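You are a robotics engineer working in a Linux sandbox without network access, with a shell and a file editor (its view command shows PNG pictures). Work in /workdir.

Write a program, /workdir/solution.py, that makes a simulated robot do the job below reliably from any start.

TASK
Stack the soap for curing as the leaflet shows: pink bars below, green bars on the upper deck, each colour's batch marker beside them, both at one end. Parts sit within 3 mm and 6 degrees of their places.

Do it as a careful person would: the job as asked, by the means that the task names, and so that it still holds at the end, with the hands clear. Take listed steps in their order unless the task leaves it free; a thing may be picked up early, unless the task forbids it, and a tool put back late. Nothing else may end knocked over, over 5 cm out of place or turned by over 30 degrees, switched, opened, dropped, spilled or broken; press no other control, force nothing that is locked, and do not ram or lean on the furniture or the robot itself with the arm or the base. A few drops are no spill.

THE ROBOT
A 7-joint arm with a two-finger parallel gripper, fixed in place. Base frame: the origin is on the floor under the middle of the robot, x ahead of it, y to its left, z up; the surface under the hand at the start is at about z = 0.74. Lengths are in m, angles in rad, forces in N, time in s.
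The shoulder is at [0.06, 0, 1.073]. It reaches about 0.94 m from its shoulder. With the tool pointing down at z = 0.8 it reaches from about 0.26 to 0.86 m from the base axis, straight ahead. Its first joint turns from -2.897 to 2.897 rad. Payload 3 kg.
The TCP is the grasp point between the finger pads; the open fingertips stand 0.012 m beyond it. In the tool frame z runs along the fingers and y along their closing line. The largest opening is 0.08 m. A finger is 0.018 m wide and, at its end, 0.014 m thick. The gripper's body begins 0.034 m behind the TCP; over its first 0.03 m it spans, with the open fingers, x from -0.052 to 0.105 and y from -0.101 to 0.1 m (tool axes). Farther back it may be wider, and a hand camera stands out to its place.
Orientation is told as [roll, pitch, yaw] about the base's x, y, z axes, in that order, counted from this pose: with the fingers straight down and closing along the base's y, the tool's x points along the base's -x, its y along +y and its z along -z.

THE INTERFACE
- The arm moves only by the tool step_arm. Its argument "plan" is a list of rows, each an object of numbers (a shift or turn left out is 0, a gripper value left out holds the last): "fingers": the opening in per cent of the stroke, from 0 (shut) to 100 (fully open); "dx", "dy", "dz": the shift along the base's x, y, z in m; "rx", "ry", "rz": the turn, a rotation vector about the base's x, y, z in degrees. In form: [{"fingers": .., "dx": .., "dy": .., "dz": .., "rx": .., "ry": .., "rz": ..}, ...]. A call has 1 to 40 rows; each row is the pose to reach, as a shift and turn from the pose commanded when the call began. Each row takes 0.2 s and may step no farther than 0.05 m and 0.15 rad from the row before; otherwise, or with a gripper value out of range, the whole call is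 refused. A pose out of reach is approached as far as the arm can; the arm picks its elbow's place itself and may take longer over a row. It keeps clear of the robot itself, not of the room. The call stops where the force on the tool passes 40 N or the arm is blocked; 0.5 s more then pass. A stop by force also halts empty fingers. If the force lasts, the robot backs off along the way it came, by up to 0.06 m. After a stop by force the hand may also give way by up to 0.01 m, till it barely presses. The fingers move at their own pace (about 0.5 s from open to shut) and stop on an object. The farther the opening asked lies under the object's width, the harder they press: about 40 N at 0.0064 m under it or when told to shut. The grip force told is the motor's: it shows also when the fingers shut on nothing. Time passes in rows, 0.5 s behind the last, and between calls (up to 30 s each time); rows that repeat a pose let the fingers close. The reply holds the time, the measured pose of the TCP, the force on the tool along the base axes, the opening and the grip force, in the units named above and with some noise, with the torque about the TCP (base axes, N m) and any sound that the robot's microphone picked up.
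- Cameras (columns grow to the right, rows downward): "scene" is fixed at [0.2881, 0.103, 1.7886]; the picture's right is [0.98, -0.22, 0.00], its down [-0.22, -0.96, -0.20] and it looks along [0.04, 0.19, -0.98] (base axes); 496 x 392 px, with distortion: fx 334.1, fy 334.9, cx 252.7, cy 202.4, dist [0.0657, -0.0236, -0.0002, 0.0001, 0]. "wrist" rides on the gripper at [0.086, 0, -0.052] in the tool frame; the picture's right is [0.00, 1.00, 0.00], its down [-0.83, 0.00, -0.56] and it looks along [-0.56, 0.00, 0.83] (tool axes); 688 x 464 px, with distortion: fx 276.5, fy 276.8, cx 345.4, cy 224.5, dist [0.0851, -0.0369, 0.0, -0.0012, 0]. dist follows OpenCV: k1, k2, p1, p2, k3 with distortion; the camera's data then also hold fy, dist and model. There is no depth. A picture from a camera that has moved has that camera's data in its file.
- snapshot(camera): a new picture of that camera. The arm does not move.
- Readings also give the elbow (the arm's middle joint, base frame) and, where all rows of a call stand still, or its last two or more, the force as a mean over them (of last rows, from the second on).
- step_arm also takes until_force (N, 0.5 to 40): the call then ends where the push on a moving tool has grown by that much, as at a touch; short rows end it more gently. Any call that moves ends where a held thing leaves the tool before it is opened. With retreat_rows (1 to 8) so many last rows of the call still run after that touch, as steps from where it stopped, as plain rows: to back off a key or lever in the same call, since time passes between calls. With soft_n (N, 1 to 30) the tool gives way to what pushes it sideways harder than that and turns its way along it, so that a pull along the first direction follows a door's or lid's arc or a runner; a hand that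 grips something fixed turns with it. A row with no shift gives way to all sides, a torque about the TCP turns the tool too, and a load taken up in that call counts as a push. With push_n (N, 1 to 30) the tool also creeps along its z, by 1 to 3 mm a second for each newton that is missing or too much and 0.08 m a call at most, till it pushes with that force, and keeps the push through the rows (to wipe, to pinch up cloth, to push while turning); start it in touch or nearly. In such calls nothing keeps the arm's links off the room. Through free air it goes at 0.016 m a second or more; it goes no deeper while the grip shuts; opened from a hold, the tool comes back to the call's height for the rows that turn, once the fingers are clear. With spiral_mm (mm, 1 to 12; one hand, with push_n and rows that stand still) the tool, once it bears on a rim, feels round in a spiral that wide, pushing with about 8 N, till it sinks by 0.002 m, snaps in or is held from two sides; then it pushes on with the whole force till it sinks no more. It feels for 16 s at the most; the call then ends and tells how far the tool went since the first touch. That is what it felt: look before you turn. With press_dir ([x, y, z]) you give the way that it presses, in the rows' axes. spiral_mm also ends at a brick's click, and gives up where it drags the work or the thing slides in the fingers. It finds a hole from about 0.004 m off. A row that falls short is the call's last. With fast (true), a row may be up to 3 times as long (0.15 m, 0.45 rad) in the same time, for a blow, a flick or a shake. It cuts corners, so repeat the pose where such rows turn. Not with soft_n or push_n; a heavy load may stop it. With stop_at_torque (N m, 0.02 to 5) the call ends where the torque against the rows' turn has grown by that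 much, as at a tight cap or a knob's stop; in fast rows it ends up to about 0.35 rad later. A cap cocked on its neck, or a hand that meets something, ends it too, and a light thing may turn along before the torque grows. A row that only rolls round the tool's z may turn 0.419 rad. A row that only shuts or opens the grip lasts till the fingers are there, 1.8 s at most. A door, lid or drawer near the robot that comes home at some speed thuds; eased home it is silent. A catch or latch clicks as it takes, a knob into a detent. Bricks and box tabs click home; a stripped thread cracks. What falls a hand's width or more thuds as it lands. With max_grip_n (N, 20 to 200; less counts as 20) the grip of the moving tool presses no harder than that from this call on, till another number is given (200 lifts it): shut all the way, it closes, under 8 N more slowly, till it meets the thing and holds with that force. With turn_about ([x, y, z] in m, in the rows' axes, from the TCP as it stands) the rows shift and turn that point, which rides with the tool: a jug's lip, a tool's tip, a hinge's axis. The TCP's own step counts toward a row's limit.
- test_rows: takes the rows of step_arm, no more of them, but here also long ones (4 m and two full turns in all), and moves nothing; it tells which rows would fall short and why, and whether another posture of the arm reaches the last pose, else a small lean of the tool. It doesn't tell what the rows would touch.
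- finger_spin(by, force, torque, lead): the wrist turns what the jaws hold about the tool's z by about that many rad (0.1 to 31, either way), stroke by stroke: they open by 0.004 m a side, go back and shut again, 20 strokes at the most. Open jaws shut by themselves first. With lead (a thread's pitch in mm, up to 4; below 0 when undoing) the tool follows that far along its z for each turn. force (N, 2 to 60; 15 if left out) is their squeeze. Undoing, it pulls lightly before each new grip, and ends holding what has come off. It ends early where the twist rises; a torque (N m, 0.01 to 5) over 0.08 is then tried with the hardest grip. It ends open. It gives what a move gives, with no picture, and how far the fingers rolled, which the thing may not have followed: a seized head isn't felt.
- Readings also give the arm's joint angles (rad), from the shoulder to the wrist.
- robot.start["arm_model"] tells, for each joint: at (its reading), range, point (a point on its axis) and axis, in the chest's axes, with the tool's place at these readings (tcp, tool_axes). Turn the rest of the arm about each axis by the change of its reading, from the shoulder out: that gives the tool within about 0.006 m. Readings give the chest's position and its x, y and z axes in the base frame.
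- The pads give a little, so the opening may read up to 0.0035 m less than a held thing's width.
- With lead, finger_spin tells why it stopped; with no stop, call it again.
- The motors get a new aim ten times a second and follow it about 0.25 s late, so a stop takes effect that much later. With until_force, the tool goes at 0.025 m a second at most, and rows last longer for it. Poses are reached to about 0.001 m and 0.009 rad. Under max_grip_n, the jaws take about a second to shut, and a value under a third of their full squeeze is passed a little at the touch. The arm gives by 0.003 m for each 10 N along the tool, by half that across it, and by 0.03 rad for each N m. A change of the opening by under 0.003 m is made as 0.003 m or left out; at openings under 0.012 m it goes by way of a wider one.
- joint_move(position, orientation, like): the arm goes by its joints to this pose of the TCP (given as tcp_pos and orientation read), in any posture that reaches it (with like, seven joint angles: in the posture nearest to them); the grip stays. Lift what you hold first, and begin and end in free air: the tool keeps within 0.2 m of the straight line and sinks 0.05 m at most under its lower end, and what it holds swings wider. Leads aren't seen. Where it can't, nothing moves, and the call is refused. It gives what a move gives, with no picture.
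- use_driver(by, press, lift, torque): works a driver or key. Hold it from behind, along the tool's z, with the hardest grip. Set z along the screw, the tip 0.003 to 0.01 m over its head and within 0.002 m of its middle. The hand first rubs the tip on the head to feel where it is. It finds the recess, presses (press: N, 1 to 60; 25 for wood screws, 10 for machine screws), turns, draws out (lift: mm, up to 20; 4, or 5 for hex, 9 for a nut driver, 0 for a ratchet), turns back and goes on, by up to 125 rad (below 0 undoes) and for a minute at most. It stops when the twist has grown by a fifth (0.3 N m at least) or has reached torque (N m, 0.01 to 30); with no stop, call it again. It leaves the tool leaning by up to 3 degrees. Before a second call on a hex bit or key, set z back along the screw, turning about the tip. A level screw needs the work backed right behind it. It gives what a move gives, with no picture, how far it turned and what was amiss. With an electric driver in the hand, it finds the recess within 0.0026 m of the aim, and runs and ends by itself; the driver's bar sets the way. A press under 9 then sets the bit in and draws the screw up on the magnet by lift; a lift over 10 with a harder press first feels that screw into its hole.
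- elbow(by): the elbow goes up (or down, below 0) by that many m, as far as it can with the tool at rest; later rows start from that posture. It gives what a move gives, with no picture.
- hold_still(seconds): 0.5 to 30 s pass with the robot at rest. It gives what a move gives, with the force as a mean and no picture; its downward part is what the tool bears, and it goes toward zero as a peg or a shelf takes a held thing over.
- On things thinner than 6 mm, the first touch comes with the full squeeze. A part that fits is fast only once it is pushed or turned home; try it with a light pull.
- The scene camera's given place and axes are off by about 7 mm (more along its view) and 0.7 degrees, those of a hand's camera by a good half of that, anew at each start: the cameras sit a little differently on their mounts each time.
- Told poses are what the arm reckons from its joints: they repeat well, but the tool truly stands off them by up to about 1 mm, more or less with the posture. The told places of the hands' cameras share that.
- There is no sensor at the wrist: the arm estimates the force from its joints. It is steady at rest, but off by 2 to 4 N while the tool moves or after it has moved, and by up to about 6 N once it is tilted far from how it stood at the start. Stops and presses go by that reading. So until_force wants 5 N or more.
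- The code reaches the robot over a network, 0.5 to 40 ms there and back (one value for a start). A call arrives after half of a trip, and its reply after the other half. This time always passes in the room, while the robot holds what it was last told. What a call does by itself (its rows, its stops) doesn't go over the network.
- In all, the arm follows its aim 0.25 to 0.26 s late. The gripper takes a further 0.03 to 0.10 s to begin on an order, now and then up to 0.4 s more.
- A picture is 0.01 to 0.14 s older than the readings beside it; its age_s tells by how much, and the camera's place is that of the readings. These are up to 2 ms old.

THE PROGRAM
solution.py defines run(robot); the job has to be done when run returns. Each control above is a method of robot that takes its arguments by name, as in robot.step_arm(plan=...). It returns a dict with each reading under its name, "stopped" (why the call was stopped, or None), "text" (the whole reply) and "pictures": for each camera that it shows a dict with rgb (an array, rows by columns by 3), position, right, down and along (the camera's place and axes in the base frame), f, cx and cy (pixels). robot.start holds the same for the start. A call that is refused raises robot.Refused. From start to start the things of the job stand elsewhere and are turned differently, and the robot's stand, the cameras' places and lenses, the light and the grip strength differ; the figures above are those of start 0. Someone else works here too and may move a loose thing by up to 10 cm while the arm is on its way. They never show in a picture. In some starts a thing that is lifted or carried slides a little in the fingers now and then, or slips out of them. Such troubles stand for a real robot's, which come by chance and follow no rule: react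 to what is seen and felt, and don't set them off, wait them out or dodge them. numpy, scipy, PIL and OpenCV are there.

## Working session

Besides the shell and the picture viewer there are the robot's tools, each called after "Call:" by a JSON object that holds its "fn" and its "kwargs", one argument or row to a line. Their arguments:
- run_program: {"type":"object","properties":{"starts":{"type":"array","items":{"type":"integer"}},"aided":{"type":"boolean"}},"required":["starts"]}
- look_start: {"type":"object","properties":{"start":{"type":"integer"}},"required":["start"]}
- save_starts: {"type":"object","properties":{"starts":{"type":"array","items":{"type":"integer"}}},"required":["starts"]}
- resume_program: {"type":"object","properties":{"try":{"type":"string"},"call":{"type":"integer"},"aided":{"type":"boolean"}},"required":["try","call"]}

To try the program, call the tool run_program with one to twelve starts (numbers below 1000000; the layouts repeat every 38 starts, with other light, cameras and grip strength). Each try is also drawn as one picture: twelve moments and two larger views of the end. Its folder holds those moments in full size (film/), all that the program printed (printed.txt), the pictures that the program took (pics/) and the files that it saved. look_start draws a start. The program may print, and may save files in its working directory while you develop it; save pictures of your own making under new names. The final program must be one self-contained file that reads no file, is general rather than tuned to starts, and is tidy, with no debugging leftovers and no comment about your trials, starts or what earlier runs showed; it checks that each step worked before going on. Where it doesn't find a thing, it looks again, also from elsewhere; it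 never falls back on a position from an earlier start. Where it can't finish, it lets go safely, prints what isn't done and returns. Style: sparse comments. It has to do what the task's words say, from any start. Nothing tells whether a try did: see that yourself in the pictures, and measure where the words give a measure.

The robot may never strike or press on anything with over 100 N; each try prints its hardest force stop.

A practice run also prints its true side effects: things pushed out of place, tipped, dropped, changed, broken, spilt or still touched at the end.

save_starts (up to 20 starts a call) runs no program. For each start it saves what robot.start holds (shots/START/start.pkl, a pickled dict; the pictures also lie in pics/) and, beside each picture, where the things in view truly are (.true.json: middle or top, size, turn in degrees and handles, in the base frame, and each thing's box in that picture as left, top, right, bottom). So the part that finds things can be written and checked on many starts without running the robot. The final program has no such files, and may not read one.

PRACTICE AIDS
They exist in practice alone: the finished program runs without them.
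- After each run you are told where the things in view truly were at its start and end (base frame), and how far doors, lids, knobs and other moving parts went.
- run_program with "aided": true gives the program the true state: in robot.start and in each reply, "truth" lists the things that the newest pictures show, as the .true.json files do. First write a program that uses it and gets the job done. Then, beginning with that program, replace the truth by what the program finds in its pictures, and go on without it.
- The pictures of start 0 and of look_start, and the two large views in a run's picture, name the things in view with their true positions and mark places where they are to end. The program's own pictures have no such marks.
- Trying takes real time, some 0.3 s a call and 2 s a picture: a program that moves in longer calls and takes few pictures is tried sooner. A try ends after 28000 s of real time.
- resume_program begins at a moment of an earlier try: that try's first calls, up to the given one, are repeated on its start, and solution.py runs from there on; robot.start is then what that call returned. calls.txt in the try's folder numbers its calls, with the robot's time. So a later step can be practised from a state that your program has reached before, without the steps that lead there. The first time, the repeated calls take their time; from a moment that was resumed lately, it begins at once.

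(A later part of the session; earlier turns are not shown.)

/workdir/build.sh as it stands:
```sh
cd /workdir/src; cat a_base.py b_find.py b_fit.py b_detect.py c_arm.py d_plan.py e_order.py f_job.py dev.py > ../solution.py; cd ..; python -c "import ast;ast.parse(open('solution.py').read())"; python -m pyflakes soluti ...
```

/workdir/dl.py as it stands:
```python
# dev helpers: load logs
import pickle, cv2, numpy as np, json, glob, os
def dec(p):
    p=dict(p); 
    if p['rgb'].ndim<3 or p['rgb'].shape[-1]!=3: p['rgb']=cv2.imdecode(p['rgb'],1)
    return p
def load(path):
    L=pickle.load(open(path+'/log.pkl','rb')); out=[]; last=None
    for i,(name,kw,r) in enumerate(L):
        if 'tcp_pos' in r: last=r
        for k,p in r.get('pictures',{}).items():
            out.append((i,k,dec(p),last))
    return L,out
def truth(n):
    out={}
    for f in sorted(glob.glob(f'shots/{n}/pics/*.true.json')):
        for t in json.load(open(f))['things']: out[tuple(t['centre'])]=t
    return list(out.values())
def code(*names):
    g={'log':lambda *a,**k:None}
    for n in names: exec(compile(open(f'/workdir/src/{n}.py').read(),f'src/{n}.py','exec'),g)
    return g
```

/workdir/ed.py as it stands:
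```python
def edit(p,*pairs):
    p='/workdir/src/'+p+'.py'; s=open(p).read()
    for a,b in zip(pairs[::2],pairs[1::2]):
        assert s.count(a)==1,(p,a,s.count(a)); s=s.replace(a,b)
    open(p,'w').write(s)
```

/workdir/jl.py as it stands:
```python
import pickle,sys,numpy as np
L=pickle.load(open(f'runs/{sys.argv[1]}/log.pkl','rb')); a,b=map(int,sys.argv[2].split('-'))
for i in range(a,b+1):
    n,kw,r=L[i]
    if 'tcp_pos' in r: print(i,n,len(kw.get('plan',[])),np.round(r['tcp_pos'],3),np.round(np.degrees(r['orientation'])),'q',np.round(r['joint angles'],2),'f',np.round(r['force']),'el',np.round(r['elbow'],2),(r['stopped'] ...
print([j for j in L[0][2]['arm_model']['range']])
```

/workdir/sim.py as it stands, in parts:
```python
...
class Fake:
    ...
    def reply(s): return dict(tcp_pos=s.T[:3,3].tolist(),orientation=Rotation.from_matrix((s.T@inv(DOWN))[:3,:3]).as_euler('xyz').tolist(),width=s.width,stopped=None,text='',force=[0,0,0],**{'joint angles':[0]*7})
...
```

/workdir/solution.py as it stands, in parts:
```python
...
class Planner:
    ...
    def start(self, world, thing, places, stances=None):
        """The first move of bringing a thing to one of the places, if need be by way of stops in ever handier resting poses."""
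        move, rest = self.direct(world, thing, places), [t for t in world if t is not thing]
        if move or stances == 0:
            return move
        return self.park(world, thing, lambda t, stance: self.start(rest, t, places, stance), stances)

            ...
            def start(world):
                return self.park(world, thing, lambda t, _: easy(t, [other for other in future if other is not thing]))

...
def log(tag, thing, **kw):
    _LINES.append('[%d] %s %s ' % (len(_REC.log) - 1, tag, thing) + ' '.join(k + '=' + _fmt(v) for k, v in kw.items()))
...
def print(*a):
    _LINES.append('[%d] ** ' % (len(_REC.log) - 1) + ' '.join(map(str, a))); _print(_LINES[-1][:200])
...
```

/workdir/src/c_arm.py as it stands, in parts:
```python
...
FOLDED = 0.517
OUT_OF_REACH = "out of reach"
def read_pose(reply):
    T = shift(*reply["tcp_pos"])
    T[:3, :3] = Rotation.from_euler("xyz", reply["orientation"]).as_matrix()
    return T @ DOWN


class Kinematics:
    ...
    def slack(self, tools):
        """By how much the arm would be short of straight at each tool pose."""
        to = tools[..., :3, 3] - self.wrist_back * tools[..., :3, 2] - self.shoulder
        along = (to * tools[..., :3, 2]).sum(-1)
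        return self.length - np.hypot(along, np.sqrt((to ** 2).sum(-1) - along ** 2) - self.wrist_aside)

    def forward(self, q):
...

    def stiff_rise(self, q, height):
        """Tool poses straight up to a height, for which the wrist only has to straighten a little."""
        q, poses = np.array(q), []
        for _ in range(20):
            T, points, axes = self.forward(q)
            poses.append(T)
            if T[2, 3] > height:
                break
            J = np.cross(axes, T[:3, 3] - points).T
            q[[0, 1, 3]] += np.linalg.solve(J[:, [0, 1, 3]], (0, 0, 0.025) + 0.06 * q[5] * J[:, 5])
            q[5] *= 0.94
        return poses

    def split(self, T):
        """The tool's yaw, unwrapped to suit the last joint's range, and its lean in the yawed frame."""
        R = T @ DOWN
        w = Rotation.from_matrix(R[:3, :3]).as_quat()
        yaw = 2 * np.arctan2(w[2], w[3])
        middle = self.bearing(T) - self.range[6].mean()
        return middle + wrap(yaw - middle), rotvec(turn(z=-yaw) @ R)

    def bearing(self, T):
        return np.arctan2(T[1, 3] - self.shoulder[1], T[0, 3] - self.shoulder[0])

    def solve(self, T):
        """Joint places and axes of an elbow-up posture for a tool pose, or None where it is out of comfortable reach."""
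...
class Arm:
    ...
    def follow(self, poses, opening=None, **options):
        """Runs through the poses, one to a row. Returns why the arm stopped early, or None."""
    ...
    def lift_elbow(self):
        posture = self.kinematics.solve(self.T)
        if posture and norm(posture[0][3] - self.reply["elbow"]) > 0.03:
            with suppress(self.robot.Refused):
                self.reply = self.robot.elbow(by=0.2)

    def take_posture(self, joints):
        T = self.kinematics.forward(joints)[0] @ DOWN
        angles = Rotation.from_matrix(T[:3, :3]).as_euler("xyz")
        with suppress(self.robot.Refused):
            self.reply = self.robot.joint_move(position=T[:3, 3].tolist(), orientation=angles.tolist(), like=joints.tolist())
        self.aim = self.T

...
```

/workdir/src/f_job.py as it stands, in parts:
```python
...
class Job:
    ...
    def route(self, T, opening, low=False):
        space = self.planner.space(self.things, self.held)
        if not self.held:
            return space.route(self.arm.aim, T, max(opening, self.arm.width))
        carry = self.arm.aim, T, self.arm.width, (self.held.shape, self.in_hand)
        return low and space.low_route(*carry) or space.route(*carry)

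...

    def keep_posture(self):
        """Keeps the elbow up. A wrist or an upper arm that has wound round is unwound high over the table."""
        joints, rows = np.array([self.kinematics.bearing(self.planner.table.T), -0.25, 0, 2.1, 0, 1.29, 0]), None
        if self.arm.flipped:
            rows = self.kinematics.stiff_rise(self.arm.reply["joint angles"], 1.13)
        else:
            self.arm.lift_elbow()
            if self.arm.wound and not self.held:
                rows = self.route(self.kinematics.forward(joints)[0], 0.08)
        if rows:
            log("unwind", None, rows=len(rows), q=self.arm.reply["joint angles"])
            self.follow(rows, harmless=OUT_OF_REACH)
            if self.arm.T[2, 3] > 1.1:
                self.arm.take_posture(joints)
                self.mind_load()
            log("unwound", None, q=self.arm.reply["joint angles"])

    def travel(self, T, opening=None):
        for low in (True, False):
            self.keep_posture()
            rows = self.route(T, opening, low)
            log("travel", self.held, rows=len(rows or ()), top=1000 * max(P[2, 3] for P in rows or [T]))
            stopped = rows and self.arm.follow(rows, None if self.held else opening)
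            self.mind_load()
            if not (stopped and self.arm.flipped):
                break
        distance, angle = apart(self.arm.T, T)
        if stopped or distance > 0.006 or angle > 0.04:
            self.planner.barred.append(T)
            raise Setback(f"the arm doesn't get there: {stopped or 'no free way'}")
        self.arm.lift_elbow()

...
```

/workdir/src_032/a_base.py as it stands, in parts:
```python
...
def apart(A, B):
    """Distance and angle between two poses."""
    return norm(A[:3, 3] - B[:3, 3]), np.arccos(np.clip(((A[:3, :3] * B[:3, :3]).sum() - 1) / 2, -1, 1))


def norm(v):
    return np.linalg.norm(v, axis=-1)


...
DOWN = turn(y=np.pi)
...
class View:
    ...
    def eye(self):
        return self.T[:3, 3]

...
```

```bash
cd /workdir; python jl.py 034_start22 5-60 x | cut -c1-260; grep -v offer runs/034_start22/log.txt | cut -c1-150 | grep -v "stock" | head -30
```

```text
5 step_arm 1 [0.561 0.17  0.799] [  0. -15.  49.] q [ 0.26  0.44  0.12  2.37  0.63  0.13 -1.11] f [ 1. -0.  0.] el [0.26 0.06 1.32]  chest axes: [[1.0, 0.0, 0.0], [0.0, 1.0, 0.0], [0.0, 0.0, 1.0]]
6 step_arm 2 [0.562 0.17  0.824] [  0. -15.  49.] q [ 0.34  0.37  0.04  2.39  0.62  0.19 -1.09] f [ 1.  1. -2.] el [0.24 0.07 1.34]  chest axes: [[1.0, 0.0, 0.0], [0.0, 1.0, 0.0], [0.0, 0.0, 1.0]]
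7 step_arm 20 [0.139 0.42  0.829] [  0. -15.  49.] q [ 1.12  0.42  0.53  2.33  2.1  -0.45 -1.45] f [ 1. -0. -2.] el [0.11 0.19 1.33]  chest axes: [[1.0, 0.0, 0.0], [0.0, 1.0, 0.0], [0.0, 0.0, 1.0]]
8 step_arm 20 [0.122 0.547 0.829] [  0. -15.  49.] q [ 1.57  0.7  -0.02  1.68  2.87 -0.58 -2.22] f [-2. -0. -3.] el [0.06 0.27 1.26]  chest axes: [[1.0, 0.0, 0.0], [0.0, 1.0, 0.0], [0.0, 0.0, 1.0]]
9 step_arm 14 [0.122 0.538 1.152] [ 40. -43.  32.] q [ 1.55 -0.16 -0.02  2.09  2.86 -0.25 -2.22] f [ 0. -1. -1.] el [0.06 0.03 1.4 ]  chest axes: [[1.0, 0.0, 0.0], [0.0, 1.0, 0.0], [0.0, 0.0, 1.0]]
10 step_arm 13 [0.209 0.496 1.15 ] [ 24. -35.  39.] q [ 2.38 -0.18 -0.99  1.96  2.87 -0.56 -2.44] f [-1.  1. -1.] el [0.12 0.04 1.39]  chest axes: [[1.0, 0.0, 0.0], [0.0, 1.0, 0.0], [0.0, 0.0, 1.0]]
11 step_arm 1 [0.212 0.495 1.157] [ 25. -35.  39.] q [ 2.37 -0.19 -0.97  1.95  2.86 -0.58 -2.43] f [-0.  1. -3.] el [0.12 0.04 1.39]  chest axes: [[1.0, 0.0, 0.0], [0.0, 1.0, 0.0], [0.0, 0.0, 1.0]]
12 step_arm 1 [0.211 0.493 1.158] [ 25. -36.  39.] q [ 2.35 -0.2  -0.95  1.96  2.84 -0.57 -2.42] f [-0.  1. -3.] el [0.12 0.04 1.39]  chest axes: [[1.0, 0.0, 0.0], [0.0, 1.0, 0.0], [0.0, 0.0, 1.0]]
13 step_arm 13 [0.211 0.493 1.158] [ 25. -36.  39.] q [ 2.35 -0.2  -0.95  1.96  2.84 -0.57 -2.42] f [-0.  0. -3.] el [0.12 0.04 1.39]  chest axes: [[1.0, 0.0, 0.0], [0.0, 1.0, 0.0], [0.0, 0.0, 1.0]]
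15 step_arm 1 [0.211 0.493 1.158] [ 25. -36.  39.] q [ 2.35 -0.2  -0.95  1.96  2.84 -0.57 -2.42] f [-0.  1. -3.] el [0.12 0.04 1.39]  chest axes: [[1.0, 0.0, 0.0], [0.0, 1.0, 0.0], [0.0, 0.0, 1.0]]
16 step_arm 13 [0.21  0.494 1.156] [ 25. -36.  39.] q [ 2.34 -0.2  -0.94  1.96  2.84 -0.56 -2.41] f [-0.  1. -2.] el [0.12 0.04 1.39]  chest axes: [[1.0, 0.0, 0.0], [0.0, 1.0, 0.0], [0.0, 0.0, 1.0]]
18 step_arm 1 [0.21  0.494 1.156] [ 25. -36.  39.] q [ 2.35 -0.2  -0.94  1.96  2.84 -0.56 -2.41] f [-0.  1. -2.] el [0.12 0.04 1.39]  chest axes: [[1.0, 0.0, 0.0], [0.0, 1.0, 0.0], [0.0, 0.0, 1.0]]
19 step_arm 13 [0.21  0.495 1.156] [ 25. -36.  39.] q [ 2.35 -0.2  -0.95  1.96  2.84 -0.56 -2.42] f [-0.  1. -2.] el [0.12 0.04 1.39]  chest axes: [[1.0, 0.0, 0.0], [0.0, 1.0, -0.0001], [0.0, 0.0001, 1.0]]
21 step_arm 1 [0.211 0.494 1.156] [ 24. -36.  38.] q [ 2.33 -0.19 -0.93  1.96  2.83 -0.57 -2.4 ] f [ 0.  1. -3.] el [0.12 0.04 1.39]  chest axes: [[1.0, 0.0, 0.0], [0.0, 1.0, 0.0], [0.0, 0.0, 1.0]]
22 step_arm 18 [0.211 0.494 1.155] [ 24. -35.  38.] q [ 2.34 -0.18 -0.94  1.96  2.84 -0.58 -2.4 ] f [ 1.  1. -2.] el [0.11 0.04 1.39]  chest axes: [[1.0, 0.0, 0.0], [0.0, 1.0, 0.0], [0.0, 0.0, 1.0]]
24 step_arm 1 [0.211 0.493 1.156] [ 24. -35.  38.] q [ 2.34 -0.18 -0.93  1.96  2.83 -0.58 -2.39] f [ 1.  1. -2.] el [0.11 0.04 1.39]  chest axes: [[1.0, 0.0, 0.0], [0.0, 1.0, 0.0], [0.0, 0.0, 1.0]]
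25 step_arm 19 [0.213 0.491 1.154] [ 24. -35.  39.] q [ 2.35 -0.2  -0.95  1.97  2.83 -0.57 -2.42] f [-0.  2. -2.] el [0.12 0.04 1.39]  chest axes: [[1.0, 0.0, 0.0], [0.0, 1.0, -0.0001], [0.0, 0.0001, 1.0]]
27 step_arm 1 [0.213 0.492 1.155] [ 24. -36.  39.] q [ 2.34 -0.2  -0.94  1.97  2.83 -0.57 -2.41] f [ 0.  0. -2.] el [0.12 0.04 1.39]  chest axes: [[1.0, 0.0, 0.0], [0.0, 1.0, 0.0002], [0.0, -0.0002, 1.0]]
28 step_arm 17 [0.222 0.486 1.152] [ 24. -35.  39.] q [ 2.35 -0.21 -0.97  1.97  2.84 -0.57 -2.44] f [ 0.  1. -2.] el [0.12 0.03 1.39]  chest axes: [[1.0, 0.0, 0.0], [0.0, 1.0, 0.0], [0.0, 0.0, 1.0]]
30 step_arm 1 [0.222 0.486 1.152] [ 24. -35.  39.] q [ 2.35 -0.21 -0.97  1.97  2.84 -0.57 -2.44] f [-0.  1. -2.] el [0.12 0.03 1.39]  chest axes: [[1.0, 0.0, 0.0], [0.0, 1.0, 0.0], [0.0, 0.0, 1.0]]
31 step_arm 17 [0.229 0.478 1.149] [ 24. -35.  40.] q [ 2.29 -0.22 -0.94  1.99  2.87 -0.57 -2.5 ] f [ 1.  0. -3.] el [0.12 0.03 1.39]  chest axes: [[1.0, 0.0, -0.0001], [0.0, 1.0, -0.0001], [0.0001, 0.0001, 1.0]]
33 step_arm 1 [0.229 0.477 1.15 ] [ 23. -35.  40.] q [ 2.28 -0.22 -0.93  1.99  2.86 -0.57 -2.48] f [-0.  0. -3.] el [0.12 0.03 1.39]  chest axes: [[1.0, 0.0, 0.0], [0.0, 1.0, 0.0], [0.0, 0.0, 1.0]]
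34 step_arm 13 [0.23  0.473 1.148] [ 23. -35.  40.] q [ 2.26 -0.24 -0.92  2.01  2.84 -0.57 -2.48] f [ 0.  1. -2.] el [0.13 0.02 1.39]  chest axes: [[1.0, 0.0, 0.0], [0.0, 1.0, 0.0], [0.0, 0.0, 1.0]]
36 step_arm 1 [0.231 0.472 1.148] [ 23. -35.  40.] q [ 2.27 -0.24 -0.92  2.01  2.84 -0.57 -2.48] f [-0.  1. -1.] el [0.13 0.02 1.39]  chest axes: [[1.0, 0.0, 0.0], [0.0, 1.0, 0.0], [0.0, 0.0, 1.0]]
37 step_arm 12 [0.233 0.471 1.147] [ 23. -35.  40.] q [ 2.26 -0.24 -0.92  2.01  2.84 -0.57 -2.48] f [-0.  0. -2.] el [0.13 0.02 1.39]  chest axes: [[1.0, 0.0, 0.0], [0.0, 1.0, -0.0001], [0.0, 0.0001, 1.0]]
39 step_arm 1 [0.234 0.47  1.147] [ 23. -35.  39.] q [ 2.26 -0.24 -0.91  2.01  2.84 -0.57 -2.47] f [ 0.  0. -2.] el [0.13 0.02 1.39]  chest axes: [[1.0, 0.0, 0.0], [0.0, 1.0, 0.0], [0.0, 0.0, 1.0]]
40 step_arm 12 [0.235 0.47  1.146] [ 23. -35.  39.] q [ 2.26 -0.24 -0.92  2.02  2.84 -0.57 -2.47] f [ 0.  0. -2.] el [0.13 0.02 1.39]  chest axes: [[1.0, 0.0, 0.0], [0.0, 1.0, 0.0], [0.0, 0.0, 1.0]]
42 step_arm 1 [0.235 0.469 1.146] [ 23. -35.  39.] q [ 2.25 -0.24 -0.91  2.02  2.83 -0.56 -2.47] f [-0.  0. -2.] el [0.13 0.02 1.39]  chest axes: [[1.0, 0.0, 0.0], [0.0, 1.0, -0.0001], [0.0, 0.0001, 1.0]]
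43 step_arm 19 [0.243 0.472 0.996] [ 21. -33.  40.] q [ 2.85 -0.19 -1.45  2.34  2.13 -0.25 -1.7 ] f [ 0.  0. -3.] el [0.13 0.06 1.38]  chest axes: [[1.0, 0.0, 0.0003], [0.0, 1.0, -0.0001], [-0.0003, 0.0001, 1.0]]
44 step_arm 1 [0.245 0.47  1.006] [ 21. -33.  40.] q [ 2.79 -0.24 -1.39  2.33  2.13 -0.3  -1.72] f [-1.  2. -4.] el [0.14 0.06 1.38]  chest axes: [[1.0, 0.0, 0.0], [0.0, 1.0, 0.0], [0.0, 0.0, 1.0]]
45 elbow 0 [0.246 0.47  1.006] [ 21. -33.  40.] q [ 2.79 -0.24 -1.39  2.33  2.14 -0.3  -1.72] f [-1.  2. -4.] el [0.14 0.06 1.38]  chest axes: [[1.0, 0.0, 0.0], [0.0, 1.0, 0.0], [0.0, 0.0, 1.0]]
46 step_arm 18 [0.361 0.282 1.029] [  8. -23.  18.] q [ 1.37 -0.15 -0.51  2.3   2.86 -0.57 -2.43] f [ 0.  0. -2.] el [0.1  0.02 1.4 ]  chest axes: [[1.0, 0.0, 0.0], [0.0, 1.0, 0.0], [0.0, 0.0, 1.0]]
47 step_arm 6 [0.359 0.277 1.155] [ 40. -35.   2.] q [ 1.5  -0.68 -0.54  2.43  2.56 -0.46 -2.09] f [ 0.  2. -2.] el [ 0.09 -0.15  1.36]  chest axes: [[1.0, 0.0, 0.0001], [0.0, 1.0, -0.0001], [-0.0001, 0.0001, 1.0]]
48 step_arm 16 [0.378 0.249 1.153] [ 31. -32.   3.] q [ 1.29 -0.53 -0.5   2.31  2.86 -0.57 -2.41] f [ 0.  2. -1.] el [ 0.07 -0.11  1.38]  chest axes: [[1.0, 0.0, 0.0], [0.0, 1.0, 0.0], [0.0, 0.0, 1.0]]
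49 step_arm 1 [0.379 0.247 1.155] [ 30. -32.   3.] q [ 1.28 -0.54 -0.49  2.31  2.85 -0.57 -2.41] f [-0.  1. -2.] el [ 0.07 -0.11  1.38]  chest axes: [[1.0, 0.0, 0.0], [0.0, 1.0, 0.0], [0.0, 0.0, 1.0]]
50 step_arm 1 [0.379 0.247 1.155] [ 30. -32.   3.] q [ 1.28 -0.54 -0.49  2.31  2.85 -0.57 -2.41] f [-0.  1. -2.] el [ 0.07 -0.11  1.38]  chest axes: [[1.0, 0.0, 0.0], [0.0, 1.0, 0.0], [0.0, 0.0, 1.0]]
51 step_arm 15 [0.38  0.246 1.155] [ 30. -32.   3.] q [ 1.28 -0.54 -0.5   2.31  2.85 -0.57 -2.41] f [-1.  1. -2.] el [ 0.07 -0.11  1.38]  chest axes: [[1.0, 0.0, 0.0], [0.0, 1.0, 0.0], [0.0, 0.0, 1.0]]
52 step_arm 1 [0.38  0.246 1.155] [ 30. -32.   3.] q [ 1.28 -0.54 -0.5   2.31  2.85 -0.57 -2.41] f [-1.  1. -2.] el [ 0.07 -0.11  1.38]  chest axes: [[1.0, 0.0, 0.0], [0.0, 1.0, 0.0], [0.0, 0.0, 1.0]]
53 step_arm 15 [0.38  0.245 1.154] [ 30. -32.   3.] q [ 1.29 -0.54 -0.5   2.31  2.85 -0.57 -2.41] f [-1.  1. -1.] el [ 0.07 -0.11  1.38]  chest axes: [[1.0, 0.0, 0.0], [0.0, 1.0, 0.0], [0.0, 0.0, 1.0]]
54 step_arm 1 [0.381 0.244 1.156] [ 30. -32.   2.] q [ 1.27 -0.54 -0.49  2.31  2.84 -0.57 -2.4 ] f [-0.  1. -1.] el [ 0.07 -0.11  1.38]  chest axes: [[1.0, 0.0, 0.0], [0.0, 1.0, 0.0], [0.0, 0.0, 1.0]]
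55 step_arm 1 [0.381 0.244 1.156] [ 31. -33.   2.] q [ 1.27 -0.55 -0.49  2.31  2.84 -0.57 -2.4 ] f [-0.  1. -1.] el [ 0.07 -0.11  1.38]  chest axes: [[1.0, 0.0, -0.0001], [0.0, 1.0, 0.0], [0.0001, 0.0, 1.0]]
56 step_arm 15 [0.382 0.243 1.156] [ 31. -33.   2.] q [ 1.27 -0.55 -0.49  2.31  2.84 -0.57 -2.4 ] f [-0.  1. -0.] el [ 0.07 -0.11  1.38]  chest axes: [[1.0, 0.0, 0.0], [0.0, 1.0, 0.0], [0.0, 0.0, 1.0]]
57 step_arm 1 [0.382 0.243 1.156] [ 30. -32.   2.] q [ 1.28 -0.54 -0.49  2.31  2.84 -0.58 -2.4 ] f [ 0.  2. -0.] el [ 0.07 -0.11  1.38]  chest axes: [[1.0, 0.0, 0.0], [0.0, 1.0, 0.0], [0.0, 0.0, 1.0]]
58 step_arm 15 [0.382 0.242 1.154] [ 30. -33.   2.] q [ 1.26 -0.54 -0.48  2.31  2.83 -0.57 -2.39] f [ 0.  1. -1.] el [ 0.06 -0.11  1.38]  chest axes: [[1.0, 0.0, -0.0001], [0.0, 1.0, 0.0], [0.0001, 0.0, 1.0]]
59 step_arm 1 [0.383 0.241 1.156] [ 30. -33.   2.] q [ 1.26 -0.54 -0.48  2.31  2.83 -0.58 -2.39] f [-1.  1. -1.] el [ 0.07 -0.11  1.38]  chest axes: [[1.0, 0.0, 0.0], [0.0, 1.0, 0.0], [0.0, 0.0, 1.0]]
60 step_arm 1 [0.382 0.24  1.156] [ 30. -33.   2.] q [ 1.26 -0.54 -0.48  2.31  2.83 -0.58 -2.39] f [-0.  2. -1.] el [ 0.07 -0.11  1.38]  chest axes: [[1.0, 0.0, 0.0], [0.0, 1.0, 0.0], [0.0, 0.0, 1.0]]
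[[-2.86234, 2.86234], [-1.72788, 1.72788], [-2.86234, 2.86234], [0.10472, 3.03687], [-2.86234, 2.86234], [-0.57596, 3.12414], [-3.64774, 2.07694]]
[1] MOVE green bar cost=5.17 to=('bar', 'green')
[1] travel None rows=10 top=981.30
[3] locate green bar kept=0.64 best=0.84 moved=1.6mm/0.5°
[5] grip green bar width=25.90 off=(0.2 -0.1 0.7) r=(0.2 0.0 0.1) lean=15.00 at=(0.0 35.0 58.5)
[6] travel green bar rows=48 top=972.42
[8] unwind None rows=14 q=(1.6 0.7 -0.0 1.7 2.9 -0.6 -2.2)
[9] unwound None q=(1.5 -0.2 -0.0 2.1 2.9 -0.2 -2.2)
[9] travel green bar rows=13 top=1151.80
[10] ** Setback: the arm doesn't get there: out of reach.
[11] unwind None rows=1 q=(2.4 -0.2 -1.0 2.0 2.9 -0.6 -2.4)
[12] unwound None q=(2.3 -0.2 -0.9 2.0 2.8 -0.6 -2.4)
[14] unwind None rows=1 q=(2.3 -0.2 -0.9 2.0 2.8 -0.6 -2.4)
[15] unwound None q=(2.3 -0.2 -0.9 2.0 2.8 -0.6 -2.4)
[17] unwind None rows=1 q=(2.3 -0.2 -0.9 2.0 2.8 -0.6 -2.4)
[18] unwound None q=(2.3 -0.2 -0.9 2.0 2.8 -0.6 -2.4)
[20] unwind None rows=1 q=(2.4 -0.2 -1.0 2.0 2.8 -0.6 -2.4)
[21] unwound None q=(2.3 -0.2 -0.9 2.0 2.8 -0.6 -2.4)
[23] unwind None rows=1 q=(2.3 -0.2 -0.9 2.0 2.8 -0.6 -2.4)
[24] unwound None q=(2.3 -0.2 -0.9 2.0 2.8 -0.6 -2.4)
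[26] unwind None rows=1 q=(2.3 -0.2 -0.9 2.0 2.8 -0.6 -2.4)
[27] unwound None q=(2.3 -0.2 -0.9 2.0 2.8 -0.6 -2.4)
[29] unwind None rows=1 q=(2.4 -0.2 -1.0 2.0 2.8 -0.6 -2.4)
[30] unwound None q=(2.4 -0.2 -1.0 2.0 2.8 -0.6 -2.4)
[32] unwind None rows=1 q=(2.3 -0.2 -0.9 2.0 2.9 -0.6 -2.5)
[33] unwound None q=(2.3 -0.2 -0.9 2.0 2.9 -0.6 -2.5)
[35] unwind None rows=1 q=(2.3 -0.2 -0.9 2.0 2.8 -0.6 -2.5)
[36] unwound None q=(2.3 -0.2 -0.9 2.0 2.8 -0.6 -2.5)
[38] unwind None rows=1 q=(2.3 -0.2 -0.9 2.0 2.8 -0.6 -2.5)
[39] unwound None q=(2.3 -0.2 -0.9 2.0 2.8 -0.6 -2.5)
[41] MOVE green bar cost=4.12 to=('bar', 'green')
```

```bash
cd /workdir; sed -n '335,340p' runs/034_start22/calls.txt; cd src; cat a_base.py c_arm.py > ../solution.py; cat >> ../solution.py <<'E'

def run(robot):
    arm = Arm(robot); K = arm.kinematics
    print(np.round(arm.reply["joint angles"], 2), arm.reply["tcp_pos"], [k for k in robot.start])
    def jm(T, like):
        T = T @ DOWN
        try:
            r = robot.joint_move(position=T[:3, 3].tolist(), orientation=Rotation.from_matrix(T[:3, :3]).as_euler("xyz").tolist(), like=list(map(float, like)))
            arm.reply = r; print("OK", np.round(r["joint angles"], 2), r["tcp_pos"], r["clock"], r["stopped"], r["text"][:200]); return True
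        except robot.Refused as e:
            print("refused", np.round(like, 2), e)
    q = np.array(arm.reply["joint angles"])
    for like in ([0.87, -0.25, 0, 2.1, 0, 1.29, 0], [q[0], -0.25, 0, 2.1, 0, 1.29, 0], [q[0], -0.25, 0, 2.1, 0, 1.29, 0.6], [*q[:4], 0, 0.3, q[6] + q[4]], [*q[:4], 1.4, 0.0, q[6] + q[4] - 1.4]):
        if jm(K.forward(np.array(like))[0], like): break
E
```

```text
335 627.1 s step_arm
336 628.9 s step_arm
337 632.4 s step_arm
338 633.7 s step_arm
339 634.6 s step_arm
340 635.5 s step_arm
```

Call:
{"fn": "resume_program", "kwargs": {
  "try": "034_start22",
  "call": 337
}}

```text
start 22: the program ran to its end; ended at 636 s after 5 calls; force stops 0; side effects: cs mint5 is still touched; picture: runs/035_start22/film.png
truly, at the start (base frame, m): rack base middle [0.423, 0.422, 0.754], turned -45.0 degrees; upper deck middle [0.309, 0.317, 0.749], turned -47.0 degrees; rack post middle [0.295, 0.623, 0.804], turned 45.0 degrees; rack post middle [0.261, 0.657, 0.804], turned 45.0 degrees; rack post middle [0.616, 0.302, 0.804], turned 45.0 degrees; rack post middle [0.65, 0.268, 0.804], turned 45.0 degrees; pink soap bar middle [0.135, 0.451, 0.773], turned 49.0 degrees; pink soap bar middle [0.038, 0.534, 0.773], turned 52.0 degrees; pink soap bar middle [0.476, 0.099, 0.773], turned 46.0 degrees; pink soap bar middle [0.19, 0.581, 0.773], turned 30.0 degrees; pink soap bar middle [0.522, 0.213, 0.773], turned 37.0 degrees; pink soap bar middle [0.635, 0.169, 0.773], turned -138.0 degrees; pink batch marker middle [0.173, 0.675, 0.748], turned 154.0 degrees; green soap bar middle [0.067, 0.487, 0.773], turned 35.0 degrees; green soap bar middle [0.43, 0.138, 0.773], turned 45.0 degrees; green soap bar middle [0.546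, 0.079, 0.773], turned 32.0 degrees
truly, at the end (base frame, m): rack base middle [0.423, 0.422, 0.754], turned -45.0 degrees; upper deck middle [0.422, 0.423, 0.872], turned -45.0 degrees; rack post middle [0.34, 0.562, 0.815], turned 57.0 degrees; rack post middle [0.283, 0.505, 0.815], turned 26.0 degrees; rack post middle [0.504, 0.283, 0.815], turned 68.0 degrees; pink soap bar middle [0.504, 0.34, 0.793], turned 45.0 degrees; pink soap bar middle [0.34, 0.505, 0.793], turned 44.0 degrees; pink soap bar middle [0.405, 0.44, 0.793], turned 45.0 degrees; pink soap bar middle [0.439, 0.406, 0.793], turned 46.0 degrees; pink soap bar middle [0.373, 0.471, 0.793], turned 46.0 degrees; pink soap bar middle [0.47, 0.374, 0.793], turned -135.0 degrees; green soap bar middle [0.373, 0.472, 0.906], turned 45.0 degrees; green soap bar middle [0.503, 0.341, 0.906], turned 47.0 degrees; green soap bar middle [0.437, 0.408, 0.906], turned 45.0 degrees; green soap bar middle [0.237, 0.543, 0.773], turned 50.0 degrees; green soap bar middle [0.469, 0.374, 0.906], turned 45.0 degrees
[ 1.55 -0.16 -0.02  2.09  2.86 -0.25 -2.22] [0.1227, 0.5375, 1.1515] ['stopped', 'text', 'clock', 'tcp_pos', 'orientation', 'force', 'moment', 'width', 'finger_force', 'joint angles', 'elbow', "joints allow a turn about the tool's z of", 'chest position', 'chest axes', 'pictures', 'arm_model']
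refused [ 0.87 -0.25  0.    2.1   0.    1.29  0.  ] it found no way there; nothing moved
refused [ 1.55 -0.25  0.    2.1   0.    1.29  0.  ] it found no way there; nothing moved
refused [ 1.55 -0.25  0.    2.1   0.    1.29  0.6 ] it found no way there; nothing moved
refused [ 1.55 -0.16 -0.02  2.09  0.    0.3   0.64] it found no way there; nothing moved
OK [ 0.95 -0.4   0.37  2.14  2.24  1.07 -2.2 ] [0.0577, 0.5681, 1.4336] 635.9 None clock: 635.9
tcp_pos: [0.0577, 0.5681, 1.4336]
orientation: [-2.681, -1.181, -1.435]
force: [0.2, 1.4, -5.0]
moment: [-0.06, -0.53, -0.06]
width: 0.0259
finger_force: 40.6
joint angles: [0.946, -0.396
```

```bash
cd /workdir; python -c "
import pickle
L=pickle.load(open('runs/034_start22/log.pkl','rb')); print(L[0][2]['arm_model']); print(L[0][2]['tcp_pos'],L[0][2]['orientation'])"
cd src; cat a_base.py c_arm.py > ../solution.py; cat >> ../solution.py <<'E'

def run(robot):
    arm = Arm(robot); K = Kinematics(dict(robot.start, tcp_pos=[0.092, 0.368, 1.049], orientation=[0, 0, 0]))
    q = np.array(arm.reply["joint angles"])
    print(np.round(q, 2), arm.reply["tcp_pos"], apart(K.forward(q)[0], arm.T), robot.start["arm_model"]["at"])
    def jm(T, like):
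        T = T @ DOWN
        try:
            r = robot.joint_move(position=T[:3, 3].tolist(), orientation=Rotation.from_matrix(T[:3, :3]).as_euler("xyz").tolist(), like=list(map(float, like)))
            arm.reply = r; print("OK", np.round(like, 2), np.round(r["joint angles"], 2), r["tcp_pos"], r["clock"], r["stopped"]); return True
        except robot.Refused as e:
            print("refused", np.round(like, 2), np.round(T[:3, 3], 2), e)
    for like in ([0.87, -0.25, 0, 2.1, 0, 1.29, 0], [q[0], -0.25, 0, 2.1, 0, 1.29, 0], [q[0], -0.25, 0, 2.1, 0, 1.29, 0.6], [*q[:4], 0, 0.3, q[6] + q[4]], [*q[:4], 1.4, 0.0, q[6] + q[4] - 1.4]):
        if jm(K.forward(np.array(like))[0], like): break
E
```

```text
{'at': [1.31877, -0.53774, 0.15882, 2.65517, 0.09425, 1.0198, 1.40621], 'range': [[-2.86234, 2.86234], [-1.72788, 1.72788], [-2.86234, 2.86234], [0.10472, 3.03687], [-2.86234, 2.86234], [-0.57596, 3.12414], [-3.64774, 2.07694]], 'point': [[0.06, 0.0, 0.0], [0.06, 0.0, 0.0], [0.0197, -0.1567, 0.2714], [0.0245, -0.0857, 0.3131], [0.0776, 0.2808, 0.1824], [0.0776, 0.2808, 0.1824], [0.0921, 0.3677, 0.0755]], 'axis': [[0.0, 0.0, 1.0], [-0.9684, 0.2493, 0.0], [-0.1277, -0.496, 0.8589], [-0.9901, 0.1147, -0.081], [0.1401, 0.8409, -0.5228], [-0.9865, 0.1639, -0.0008], [0.0009, 0.0007, -1.0]], 'slides': [False, False, False, False, False, False, False], 'tcp': [0.0922, 0.3678, -0.0245], 'tool_axes': [[-1.0, 0.0001, -0.0009], [0.0001, 1.0, 0.0007], [0.0009, 0.0007, -1.0]]}
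[0.0922, 0.3676, 1.0487] [0.0, -0.002, 0.0]
```

Call:
{"fn": "resume_program", "kwargs": {
  "try": "034_start22",
  "call": 337
}}

```text
start 22: the program ran to its end; ended at 632 s after 5 calls; force stops 0; side effects: cs mint5 is still touched; picture: runs/036_start22/film.png
truly, at the start (base frame, m): rack base middle [0.423, 0.422, 0.754], turned -45.0 degrees; upper deck middle [0.309, 0.317, 0.749], turned -47.0 degrees; rack post middle [0.295, 0.623, 0.804], turned 45.0 degrees; rack post middle [0.261, 0.657, 0.804], turned 45.0 degrees; rack post middle [0.616, 0.302, 0.804], turned 45.0 degrees; rack post middle [0.65, 0.268, 0.804], turned 45.0 degrees; pink soap bar middle [0.135, 0.451, 0.773], turned 49.0 degrees; pink soap bar middle [0.038, 0.534, 0.773], turned 52.0 degrees; pink soap bar middle [0.476, 0.099, 0.773], turned 46.0 degrees; pink soap bar middle [0.19, 0.581, 0.773], turned 30.0 degrees; pink soap bar middle [0.522, 0.213, 0.773], turned 37.0 degrees; pink soap bar middle [0.635, 0.169, 0.773], turned -138.0 degrees; pink batch marker middle [0.173, 0.675, 0.748], turned 154.0 degrees; green soap bar middle [0.067, 0.487, 0.773], turned 35.0 degrees; green soap bar middle [0.43, 0.138, 0.773], turned 45.0 degrees; green soap bar middle [0.546, 0.079, 0.773], turned 32.0 degrees
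truly, at the end (base frame, m): rack base middle [0.423, 0.422, 0.754], turned -45.0 degrees; upper deck middle [0.422, 0.423, 0.872], turned -45.0 degrees; rack post middle [0.34, 0.562, 0.815], turned 57.0 degrees; rack post middle [0.283, 0.505, 0.815], turned 26.0 degrees; rack post middle [0.504, 0.283, 0.815], turned 68.0 degrees; pink soap bar middle [0.504, 0.34, 0.793], turned 45.0 degrees; pink soap bar middle [0.34, 0.505, 0.793], turned 44.0 degrees; pink soap bar middle [0.405, 0.44, 0.793], turned 45.0 degrees; pink soap bar middle [0.439, 0.406, 0.793], turned 46.0 degrees; pink soap bar middle [0.373, 0.471, 0.793], turned 46.0 degrees; pink soap bar middle [0.47, 0.374, 0.793], turned -135.0 degrees; green soap bar middle [0.373, 0.472, 0.906], turned 45.0 degrees; green soap bar middle [0.503, 0.341, 0.906], turned 47.0 degrees; green soap bar middle [0.437, 0.408, 0.906], turned 45.0 degrees; green soap bar middle [0.237, 0.543, 0.773], turned 50.0 degrees; green soap bar middle [0.469, 0.374, 0.906], turned 45.0 degrees
[ 1.55 -0.16 -0.02  2.09  2.86 -0.25 -2.22] [0.1227, 0.5375, 1.1515] (np.float64(0.0010545950610191732), np.float64(0.0019251822758185276)) [1.31877, -0.53774, 0.15882, 2.65517, 0.09425, 1.0198, 1.40621]
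refused [ 0.87 -0.25  0.    2.1   0.    1.29  0.  ] [0.37 0.37 1.17] it found no way there; nothing moved
refused [ 1.55 -0.25  0.    2.1   0.    1.29  0.  ] [0.07 0.48 1.17] it found no way there; nothing moved
refused [ 1.55 -0.25  0.    2.1   0.    1.29  0.6 ] [0.07 0.48 1.17] it found no way there; nothing moved
refused [ 1.55 -0.16 -0.02  2.09  0.    0.3   0.64] [0.09 0.64 1.28] it found no way there; nothing moved
refused [ 1.55 -0.16 -0.02  2.09  1.4   0.   -0.76] [0.18 0.61 1.28] it found no way there; nothing moved
```

```bash
cd /workdir; cat > /tmp/e.py <<'E'
from ed import edit
s=open('src/c_arm.py').read()
old=s[s.index('    def stiff_rise'):s.index('    def split(self, T)')]
edit('c_arm',old,'''    def righting(self, joints):
        """Tool poses that turn a flipped wrist back: straight up with the wrist stiff, round a cone, and down to face the table."""
        way, bend = [np.array(joints)], np.copysign(0.4, joints[5])
        for _ in range(20):
            T, points, axes = self.forward(way[-1])
            J, change = np.cross(axes, T[:3, 3] - points).T, np.eye(7)[5] * 0.12 * (bend - way[-1][5])
            change[[0, 1, 3]] = np.linalg.solve(J[:, [0, 1, 3]], (0, 0, 0.025) - J @ change)
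            way.append(way[-1] + change)
            if T[2, 3] > 1.08:
                break
        roll = np.clip(joints[4] + joints[6], *(self.range[6] + (0.3, -0.3)))
        for wrist in ((joints[4], bend, joints[6]), (0, bend, roll), (0, 1, roll)):
            goal = np.r_[way[-1][:4], wrist]
            way += list(np.linspace(way[-1], goal, 2 + int(abs(goal - way[-1]).sum() / 0.14))[1:])
        return [self.forward(q)[0] for q in way]

''',
'''        T = self.kinematics.forward(joints)[0] @ DOWN
        angles = Rotation.from_matrix(T[:3, :3]).as_euler("xyz")
        with suppress(self.robot.Refused):
            self.reply = self.robot.joint_move(position=T[:3, 3].tolist(), orientation=angles.tolist(), like=joints.tolist())
''','''        with suppress(self.robot.Refused):
            self.reply = self.robot.joint_move(position=self.reply["tcp_pos"], orientation=self.reply["orientation"], like=joints.tolist())
''')
s=open('src/f_job.py').read()
old=s[s.index('    def keep_posture'):s.index('    def travel(')]
edit('f_job',old,'''    def keep_posture(self):
        """Keeps the elbow up. A wrist or an upper arm that has wound round is unwound high over the table."""
        if self.arm.flipped:
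            log("right", None, q=self.arm.reply["joint angles"])
            self.follow(self.kinematics.righting(self.arm.reply["joint angles"]), harmless=OUT_OF_REACH)
            log("righted", None, q=self.arm.reply["joint angles"])
        self.arm.lift_elbow()
        if self.arm.wound and not self.held:
            joints = np.array([self.kinematics.bearing(self.planner.table.T), -0.25, 0, 2.1, 0, 1.29, 0])
            rows = self.route(self.kinematics.forward(joints)[0], 0.08)
            log("unwind", None, rows=len(rows or ()), q=self.arm.reply["joint angles"])
            if rows and not self.arm.follow(rows):
                self.arm.take_posture(joints)
                log("unwound", None, q=self.arm.reply["joint angles"])

''')
E
python /tmp/e.py; export OMP_NUM_THREADS=1 OPENBLAS_NUM_THREADS=1; cat > t86.py <<'E'
from rl import *
L=pickle.load(open('runs/033_start22/log.pkl','rb')); K=Kinematics(L[0][2])
M=pickle.load(open('runs/032_start24/log.pkl','rb')); K2=Kinematics(M[0][2])
for K,r in [(K,L[i][2]) for i in (8,11,54)]+[(K2,M[415][2])]:
    P=[read_pose(r)]+K.righting(r['joint angles']); p=np.array([T[:3,3] for T in P])
    print(len(P),np.round(p[0],2),np.round(p[-1],2),'zmax %.2f rmax %.2f'%(p[:,2].max(),norm(p[:,:2]).max()),'lean',np.degrees(np.arccos(-P[-1][2,2])).round(),np.max([apart(a,b) for a,b in zip(P,P[1:])],0).round(3))
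E
python t86.py; python mkres.py 032_start22 328
```

```text
66 [0.12 0.55 0.83] [0.07 0.59 1.15] zmax 1.42 rmax 0.69 lean 12.0 [0.031 0.14 ]
64 [0.56 0.17 0.86] [0.58 0.23 1.13] zmax 1.40 rmax 0.73 lean 10.0 [0.031 0.14 ]
61 [0.44 0.15 0.95] [0.46 0.22 1.13] zmax 1.41 rmax 0.61 lean 16.0 [0.031 0.14 ]
59 [0.66 0.17 0.84] [0.68 0.13 1.12] zmax 1.40 rmax 0.80 lean 13.0 [0.031 0.14 ]
state from call 328
```

Call:
{"fn": "resume_program", "kwargs": {
  "try": "032_start22",
  "call": 328
}}

```text
start 22: the program ran to its end; ended at 714 s after 55 calls; force stops 0; side effects: none; picture: runs/037_start22/film.png
truly, at the start (base frame, m): rack base middle [0.423, 0.422, 0.754], turned -45.0 degrees; upper deck middle [0.309, 0.317, 0.749], turned -47.0 degrees; rack post middle [0.295, 0.623, 0.804], turned 45.0 degrees; rack post middle [0.261, 0.657, 0.804], turned 45.0 degrees; rack post middle [0.616, 0.302, 0.804], turned 45.0 degrees; rack post middle [0.65, 0.268, 0.804], turned 45.0 degrees; pink soap bar middle [0.135, 0.451, 0.773], turned 49.0 degrees; pink soap bar middle [0.038, 0.534, 0.773], turned 52.0 degrees; pink soap bar middle [0.476, 0.099, 0.773], turned 46.0 degrees; pink soap bar middle [0.19, 0.581, 0.773], turned 30.0 degrees; pink soap bar middle [0.522, 0.213, 0.773], turned 37.0 degrees; pink soap bar middle [0.635, 0.169, 0.773], turned -138.0 degrees; pink batch marker middle [0.173, 0.675, 0.748], turned 154.0 degrees; green soap bar middle [0.067, 0.487, 0.773], turned 35.0 degrees; green soap bar middle [0.43, 0.138, 0.773], turned 45.0 degrees; green soap bar middle [0.546, 0.079, 0.773], turned 32.0 degrees
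truly, at the end (base frame, m): rack base middle [0.423, 0.422, 0.754], turned -45.0 degrees; upper deck middle [0.422, 0.423, 0.872], turned -45.0 degrees; rack post middle [0.34, 0.562, 0.815], turned 57.0 degrees; rack post middle [0.283, 0.505, 0.815], turned 26.0 degrees; rack post middle [0.504, 0.283, 0.815], turned 68.0 degrees; pink soap bar middle [0.504, 0.34, 0.793], turned 45.0 degrees; pink soap bar middle [0.34, 0.505, 0.793], turned 44.0 degrees; pink soap bar middle [0.405, 0.44, 0.793], turned 45.0 degrees; pink soap bar middle [0.439, 0.406, 0.793], turned 46.0 degrees; pink soap bar middle [0.373, 0.471, 0.793], turned 46.0 degrees; pink soap bar middle [0.47, 0.374, 0.793], turned -135.0 degrees; green soap bar middle [0.374, 0.472, 0.906], turned 44.0 degrees; green soap bar middle [0.503, 0.341, 0.906], turned 47.0 degrees; green soap bar middle [0.439, 0.407, 0.906], turned 47.0 degrees; green soap bar middle [0.34, 0.505, 0.906], turned 45.0 degrees; green soap bar middle [0.469, 0.374, 0.906], turned 45.0 degrees
[55] ** The stack is complete.
56 calls, 11 pictures, 165 s, cpu 9 s
```

```bash
cd /workdir; python jl.py 037_start22 6-22 | cut -c1-160; grep -v offer runs/037_start22/log.txt | cut -c1-150 | head -24
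```

```text
6 step_arm 2 [0.562 0.169 0.824] [  0. -15.  49.] q [ 0.34  0.36  0.04  2.39  0.61  0.19 -1.08] f [ 1.  0. -3.] el [0.24 0.06 1.34]  
7 step_arm 20 [0.133 0.426 0.829] [  0. -15.  49.] q [ 1.14  0.44  0.53  2.31  2.12 -0.46 -1.46] f [ 1.  0. -2.] el [0.1  0.2  1.33]  
8 step_arm 20 [0.122 0.548 0.828] [  0. -15.  49.] q [ 1.57  0.7  -0.02  1.69  2.85 -0.57 -2.21] f [ 0.  0. -2.] el [0.06 0.27 1.26]  
9 step_arm 20 [0.181 0.557 1.159] [ 31. -45.  29.] q [ 1.21 -0.04  0.32  1.97  2.49 -0.39 -1.84] f [-1.  1. -2.] el [0.06 0.07 1.39]  
10 step_arm 20 [0.218 0.63  1.348] [ 74. -57.  -8.] q [ 1.12 -0.04  0.4   2.    0.96 -0.39 -0.3 ] f [-0.  1. -2.] el [0.06 0.07 1.39]  
11 step_arm 20 [0.08  0.676 1.27 ] [ 37. -39.  38.] q [ 1.67 -0.04 -0.13  1.98 -0.01  0.3   0.65] f [ 1.  0. -2.] el [0.06 0.07 1.39]  
12 step_arm 5 [0.076 0.586 1.146] [ 7. -9. 51.] q [ 1.63 -0.04 -0.09  1.98 -0.    1.    0.65] f [ 1.  2. -2.] el [0.06 0.07 1.39]  
13 step_arm 14 [0.38  0.415 0.972] [  0. -15.  45.] q [ 1.36 -0.02 -0.44  2.46 -0.1   0.44  0.22] f [ 0.  1. -2.] el [0.11 0.06 1.39]  
15 step_arm 4 [0.381 0.415 0.945] [  0. -15.  45.] q [ 1.35  0.04 -0.43  2.48 -0.05  0.36  0.18] f [-1.  0. -1.] el [0.11 0.08 1.38]  
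16 step_arm 1 [0.381 0.416 0.932] [  0. -15.  45.] q [ 1.34  0.08 -0.42  2.48 -0.02  0.33  0.16] f [ 0.  1. -0.] el [0.12 0.09 1.38] stopped in row 1: the force
17 step_arm 1 [0.381 0.416 0.932] [  0. -15.  45.] q [ 1.34  0.08 -0.42  2.48 -0.02  0.33  0.16] f [-0.  1. -0.] el [0.12 0.09 1.38]  
18 step_arm 4 [0.381 0.416 0.981] [  0. -15.  45.] q [ 1.33 -0.04 -0.42  2.46 -0.11  0.46  0.22] f [-1.  1. -2.] el [0.11 0.05 1.39]  
20 step_arm 10 [0.22  0.526 0.852] [  0. -30.  50.] q [ 1.58  0.38 -0.42  2.29 -1.48  0.02  1.83] f [1. 1. 1.] el [0.09 0.19 1.34]  
21 elbow 0 [0.22  0.526 0.853] [ -0. -30.  50.] q [ 1.58  0.38 -0.42  2.3  -1.48  0.02  1.82] f [0. 1. 0.] el [0.09 0.19 1.34]  
[[-2.86234, 2.86234], [-1.72788, 1.72788], [-2.86234, 2.86234], [0.10472, 3.03687], [-2.86234, 2.86234], [-0.57596, 3.12414], [-3.64774, 2.07694]]
[1] MOVE green bar cost=5.17 to=('bar', 'green')
[1] travel None rows=10 top=981.30
[3] locate green bar kept=0.65 best=0.86 moved=1.5mm/0.4°
[5] grip green bar width=25.90 off=(0.5 0.1 0.4) r=(0.2 -0.1 0.2) lean=15.00 at=(0.0 35.0 58.5)
[6] travel green bar rows=47 top=972.42
[8] right None q=(1.6 0.7 -0.0 1.7 2.9 -0.6 -2.2)
[12] righted None q=(1.6 -0.0 -0.1 2.0 -0.0 1.0 0.6)
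[12] travel green bar rows=14 top=1145.21
[14] load green bar first=1.01 sup=1.01 gain=0.00 d=(0.0 0.0 -0.0) r=(-0.0 -0.0 0.0) n=128
[14] locate deck kept=0.63 best=0.66 moved=0.6mm/0.0°
[16] down green bar off=(-3.5 -0.7 -12.5) r=(-0.0 -0.1 -0.0) touched=True short=-0.40 f=(0.0 0.7 -0.1)
[19] put green bar sup=0.81 d=(1.0 -0.7 0.0) r=(0.0 0.0 -0.2)
[19] MOVE green bar cost=3.55 to=table
[19] travel None rows=10 top=981.52
[22] locate green bar kept=0.73 best=0.93 moved=1.0mm/0.0°
[24] grip green bar width=25.90 off=(0.2 0.1 0.4) r=(-0.3 -0.1 -0.0) lean=30.00 at=(0.0 24.0 45.5)
[26] travel green bar rows=24 top=1018.00
[30] load green bar first=0.98 sup=0.98 gain=0.00 d=(-0.0 0.0 -0.0) r=(-0.0 -0.0 0.0) n=128
[32] down green bar off=(-2.2 0.1 -4.1) r=(-0.0 0.0 -0.0) touched=True short=-0.80 f=(1.1 1.8 1.5)
[35] put green bar sup=0.89 d=(1.5 -0.1 0.0) r=(0.0 0.0 -0.1)
[35] MOVE green bar cost=3.16 to=('bar', 'green')
[36] unwind None rows=16 q=(2.5 -0.4 -2.4 2.9 -0.3 -0.4 -0.5)
[38] unwound None q=(0.8 -0.2 0.0 2.1 0.0 1.3 -0.0)
[38] travel None rows=15 top=1167.50
```

```bash
cd /workdir; cat > /tmp/e.py <<'E'
from ed import edit
edit('c_arm',
'''        if not 0.001 < self.slack(T) < FOLDED:
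            return None
        bearing = self.bearing(T)
        q = np.array([bearing, 0.3, 0, 1.9, 0, 0.9, bearing - self.split(T)[0]])
''','''        bearing = self.bearing(T)
        q = np.array([bearing, 0.3, 0, 1.9, 0, 0.9, bearing - self.split(T)[0]])
        if not 0.001 < self.slack(T) < FOLDED or abs(q[6] - self.range[6].mean()) > 3.05:
            return None
''')
E
python /tmp/e.py; sh build.sh; export OMP_NUM_THREADS=1 OPENBLAS_NUM_THREADS=1; python sim.py 0 1 2 4 5 6 8 9 10 > o0.txt & python sim.py 11 12 13 14 15 16 17 18 19 > o1.txt; wait; cat o0.txt o1.txt | cut -c1-170; ls runs | sed 's/.*start//' | sort -n | uniq | tr '\n' ' '
```

```text
0 23 moves 25s 1099 rows low 23/23 0.1s n=21 pB4 pB5 gB/15,15>table P>deck gB>table pM10/25,70>holder pM5/25,25 gB4
1 19 moves 14s 945 rows low 19/19 0.1s n=21 pB5 gM4/25,25 gB4
2 19 moves 15s 914 rows low 19/19 0.1s n=21 pB4 gB4
4 19 moves 13s 915 rows low 19/19 0.1s n=21 pB4 pB5 gB5/15,15
5 19 moves 13s 928 rows low 18/19 0.1s n=19 pM4/13,10 pB4 pB6 gB5/15,15
6 22 moves 24s 1032 rows low 22/22 0.1s n=20 pB4 P>deck gB>table pM7/30,30>deck
8 19 moves 13s 888 rows low 19/19 0.1s n=19 pB5 pB5 gB5/15,15
9 23 moves 15s 1115 rows low 23/23 0.1s n=21 pB5 P>deck P/15,15>deck gM7/31,30>holder gB>table gB5/15,15
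10 19 moves 11s 891 rows low 19/19 0.1s n=20 pM11/34,20 pB4 gM/25,25 gB5
11 20 moves 14s 994 rows low 19/20 0.1s n=22 pM/14,10 pB4 pB5 gB4>table gM/19,10
12 21 moves 11s 992 rows low 21/21 0.1s n=20 pB4 pB5 gB>table gB4>table gB5/15,15
13 19 moves 13s 891 rows low 19/19 0.1s n=20 pB4 pB4 gM/21,20 gB4 gB5/15,15
14 20 moves 13s 927 rows low 20/20 0.1s n=20 pB4 pB5 gB>table gB5/15,15
15 20 moves 14s 1010 rows low 20/20 0.2s n=23 pB4 pB5 pB5 gB4>table gB5/15,15
16 22 moves 20s 1118 rows low 22/22 0.1s n=23 pB4 pB4 gB>table P>deck pM13/55,55>deck gM/20,20 gB5/15,15 gB7/15,15
17 20 moves 11s 1016 rows low 20/20 0.1s n=22 pB5 pB5 gB>table gB5 gB6/15,15
18 20 moves 15s 979 rows low 19/20 0.1s n=20 pM/13,10 gB6/15,15>table gB4
19 19 moves 12s 876 rows low 19/19 0.1s n=19 pM/13,10 pB4 pB5 gM4 gB5/15,15
0 2 3 4 5 6 7 9 10 13 14 17 18 20 21 22 23 24 25 26 27 28 29 30 31 38 39 40 41 42 43 44 45 46 47 48 49 50 52 53 54 57 76 77 79 80 82 83 86 88 114 117 119 123 124 130 152 153 154 155 156 157 158 159 160 161 162 163 164 165 166 167 168 169 170 171 190 191 192 193 194 237 266 271 277 284 308 312 343 350 360 
```

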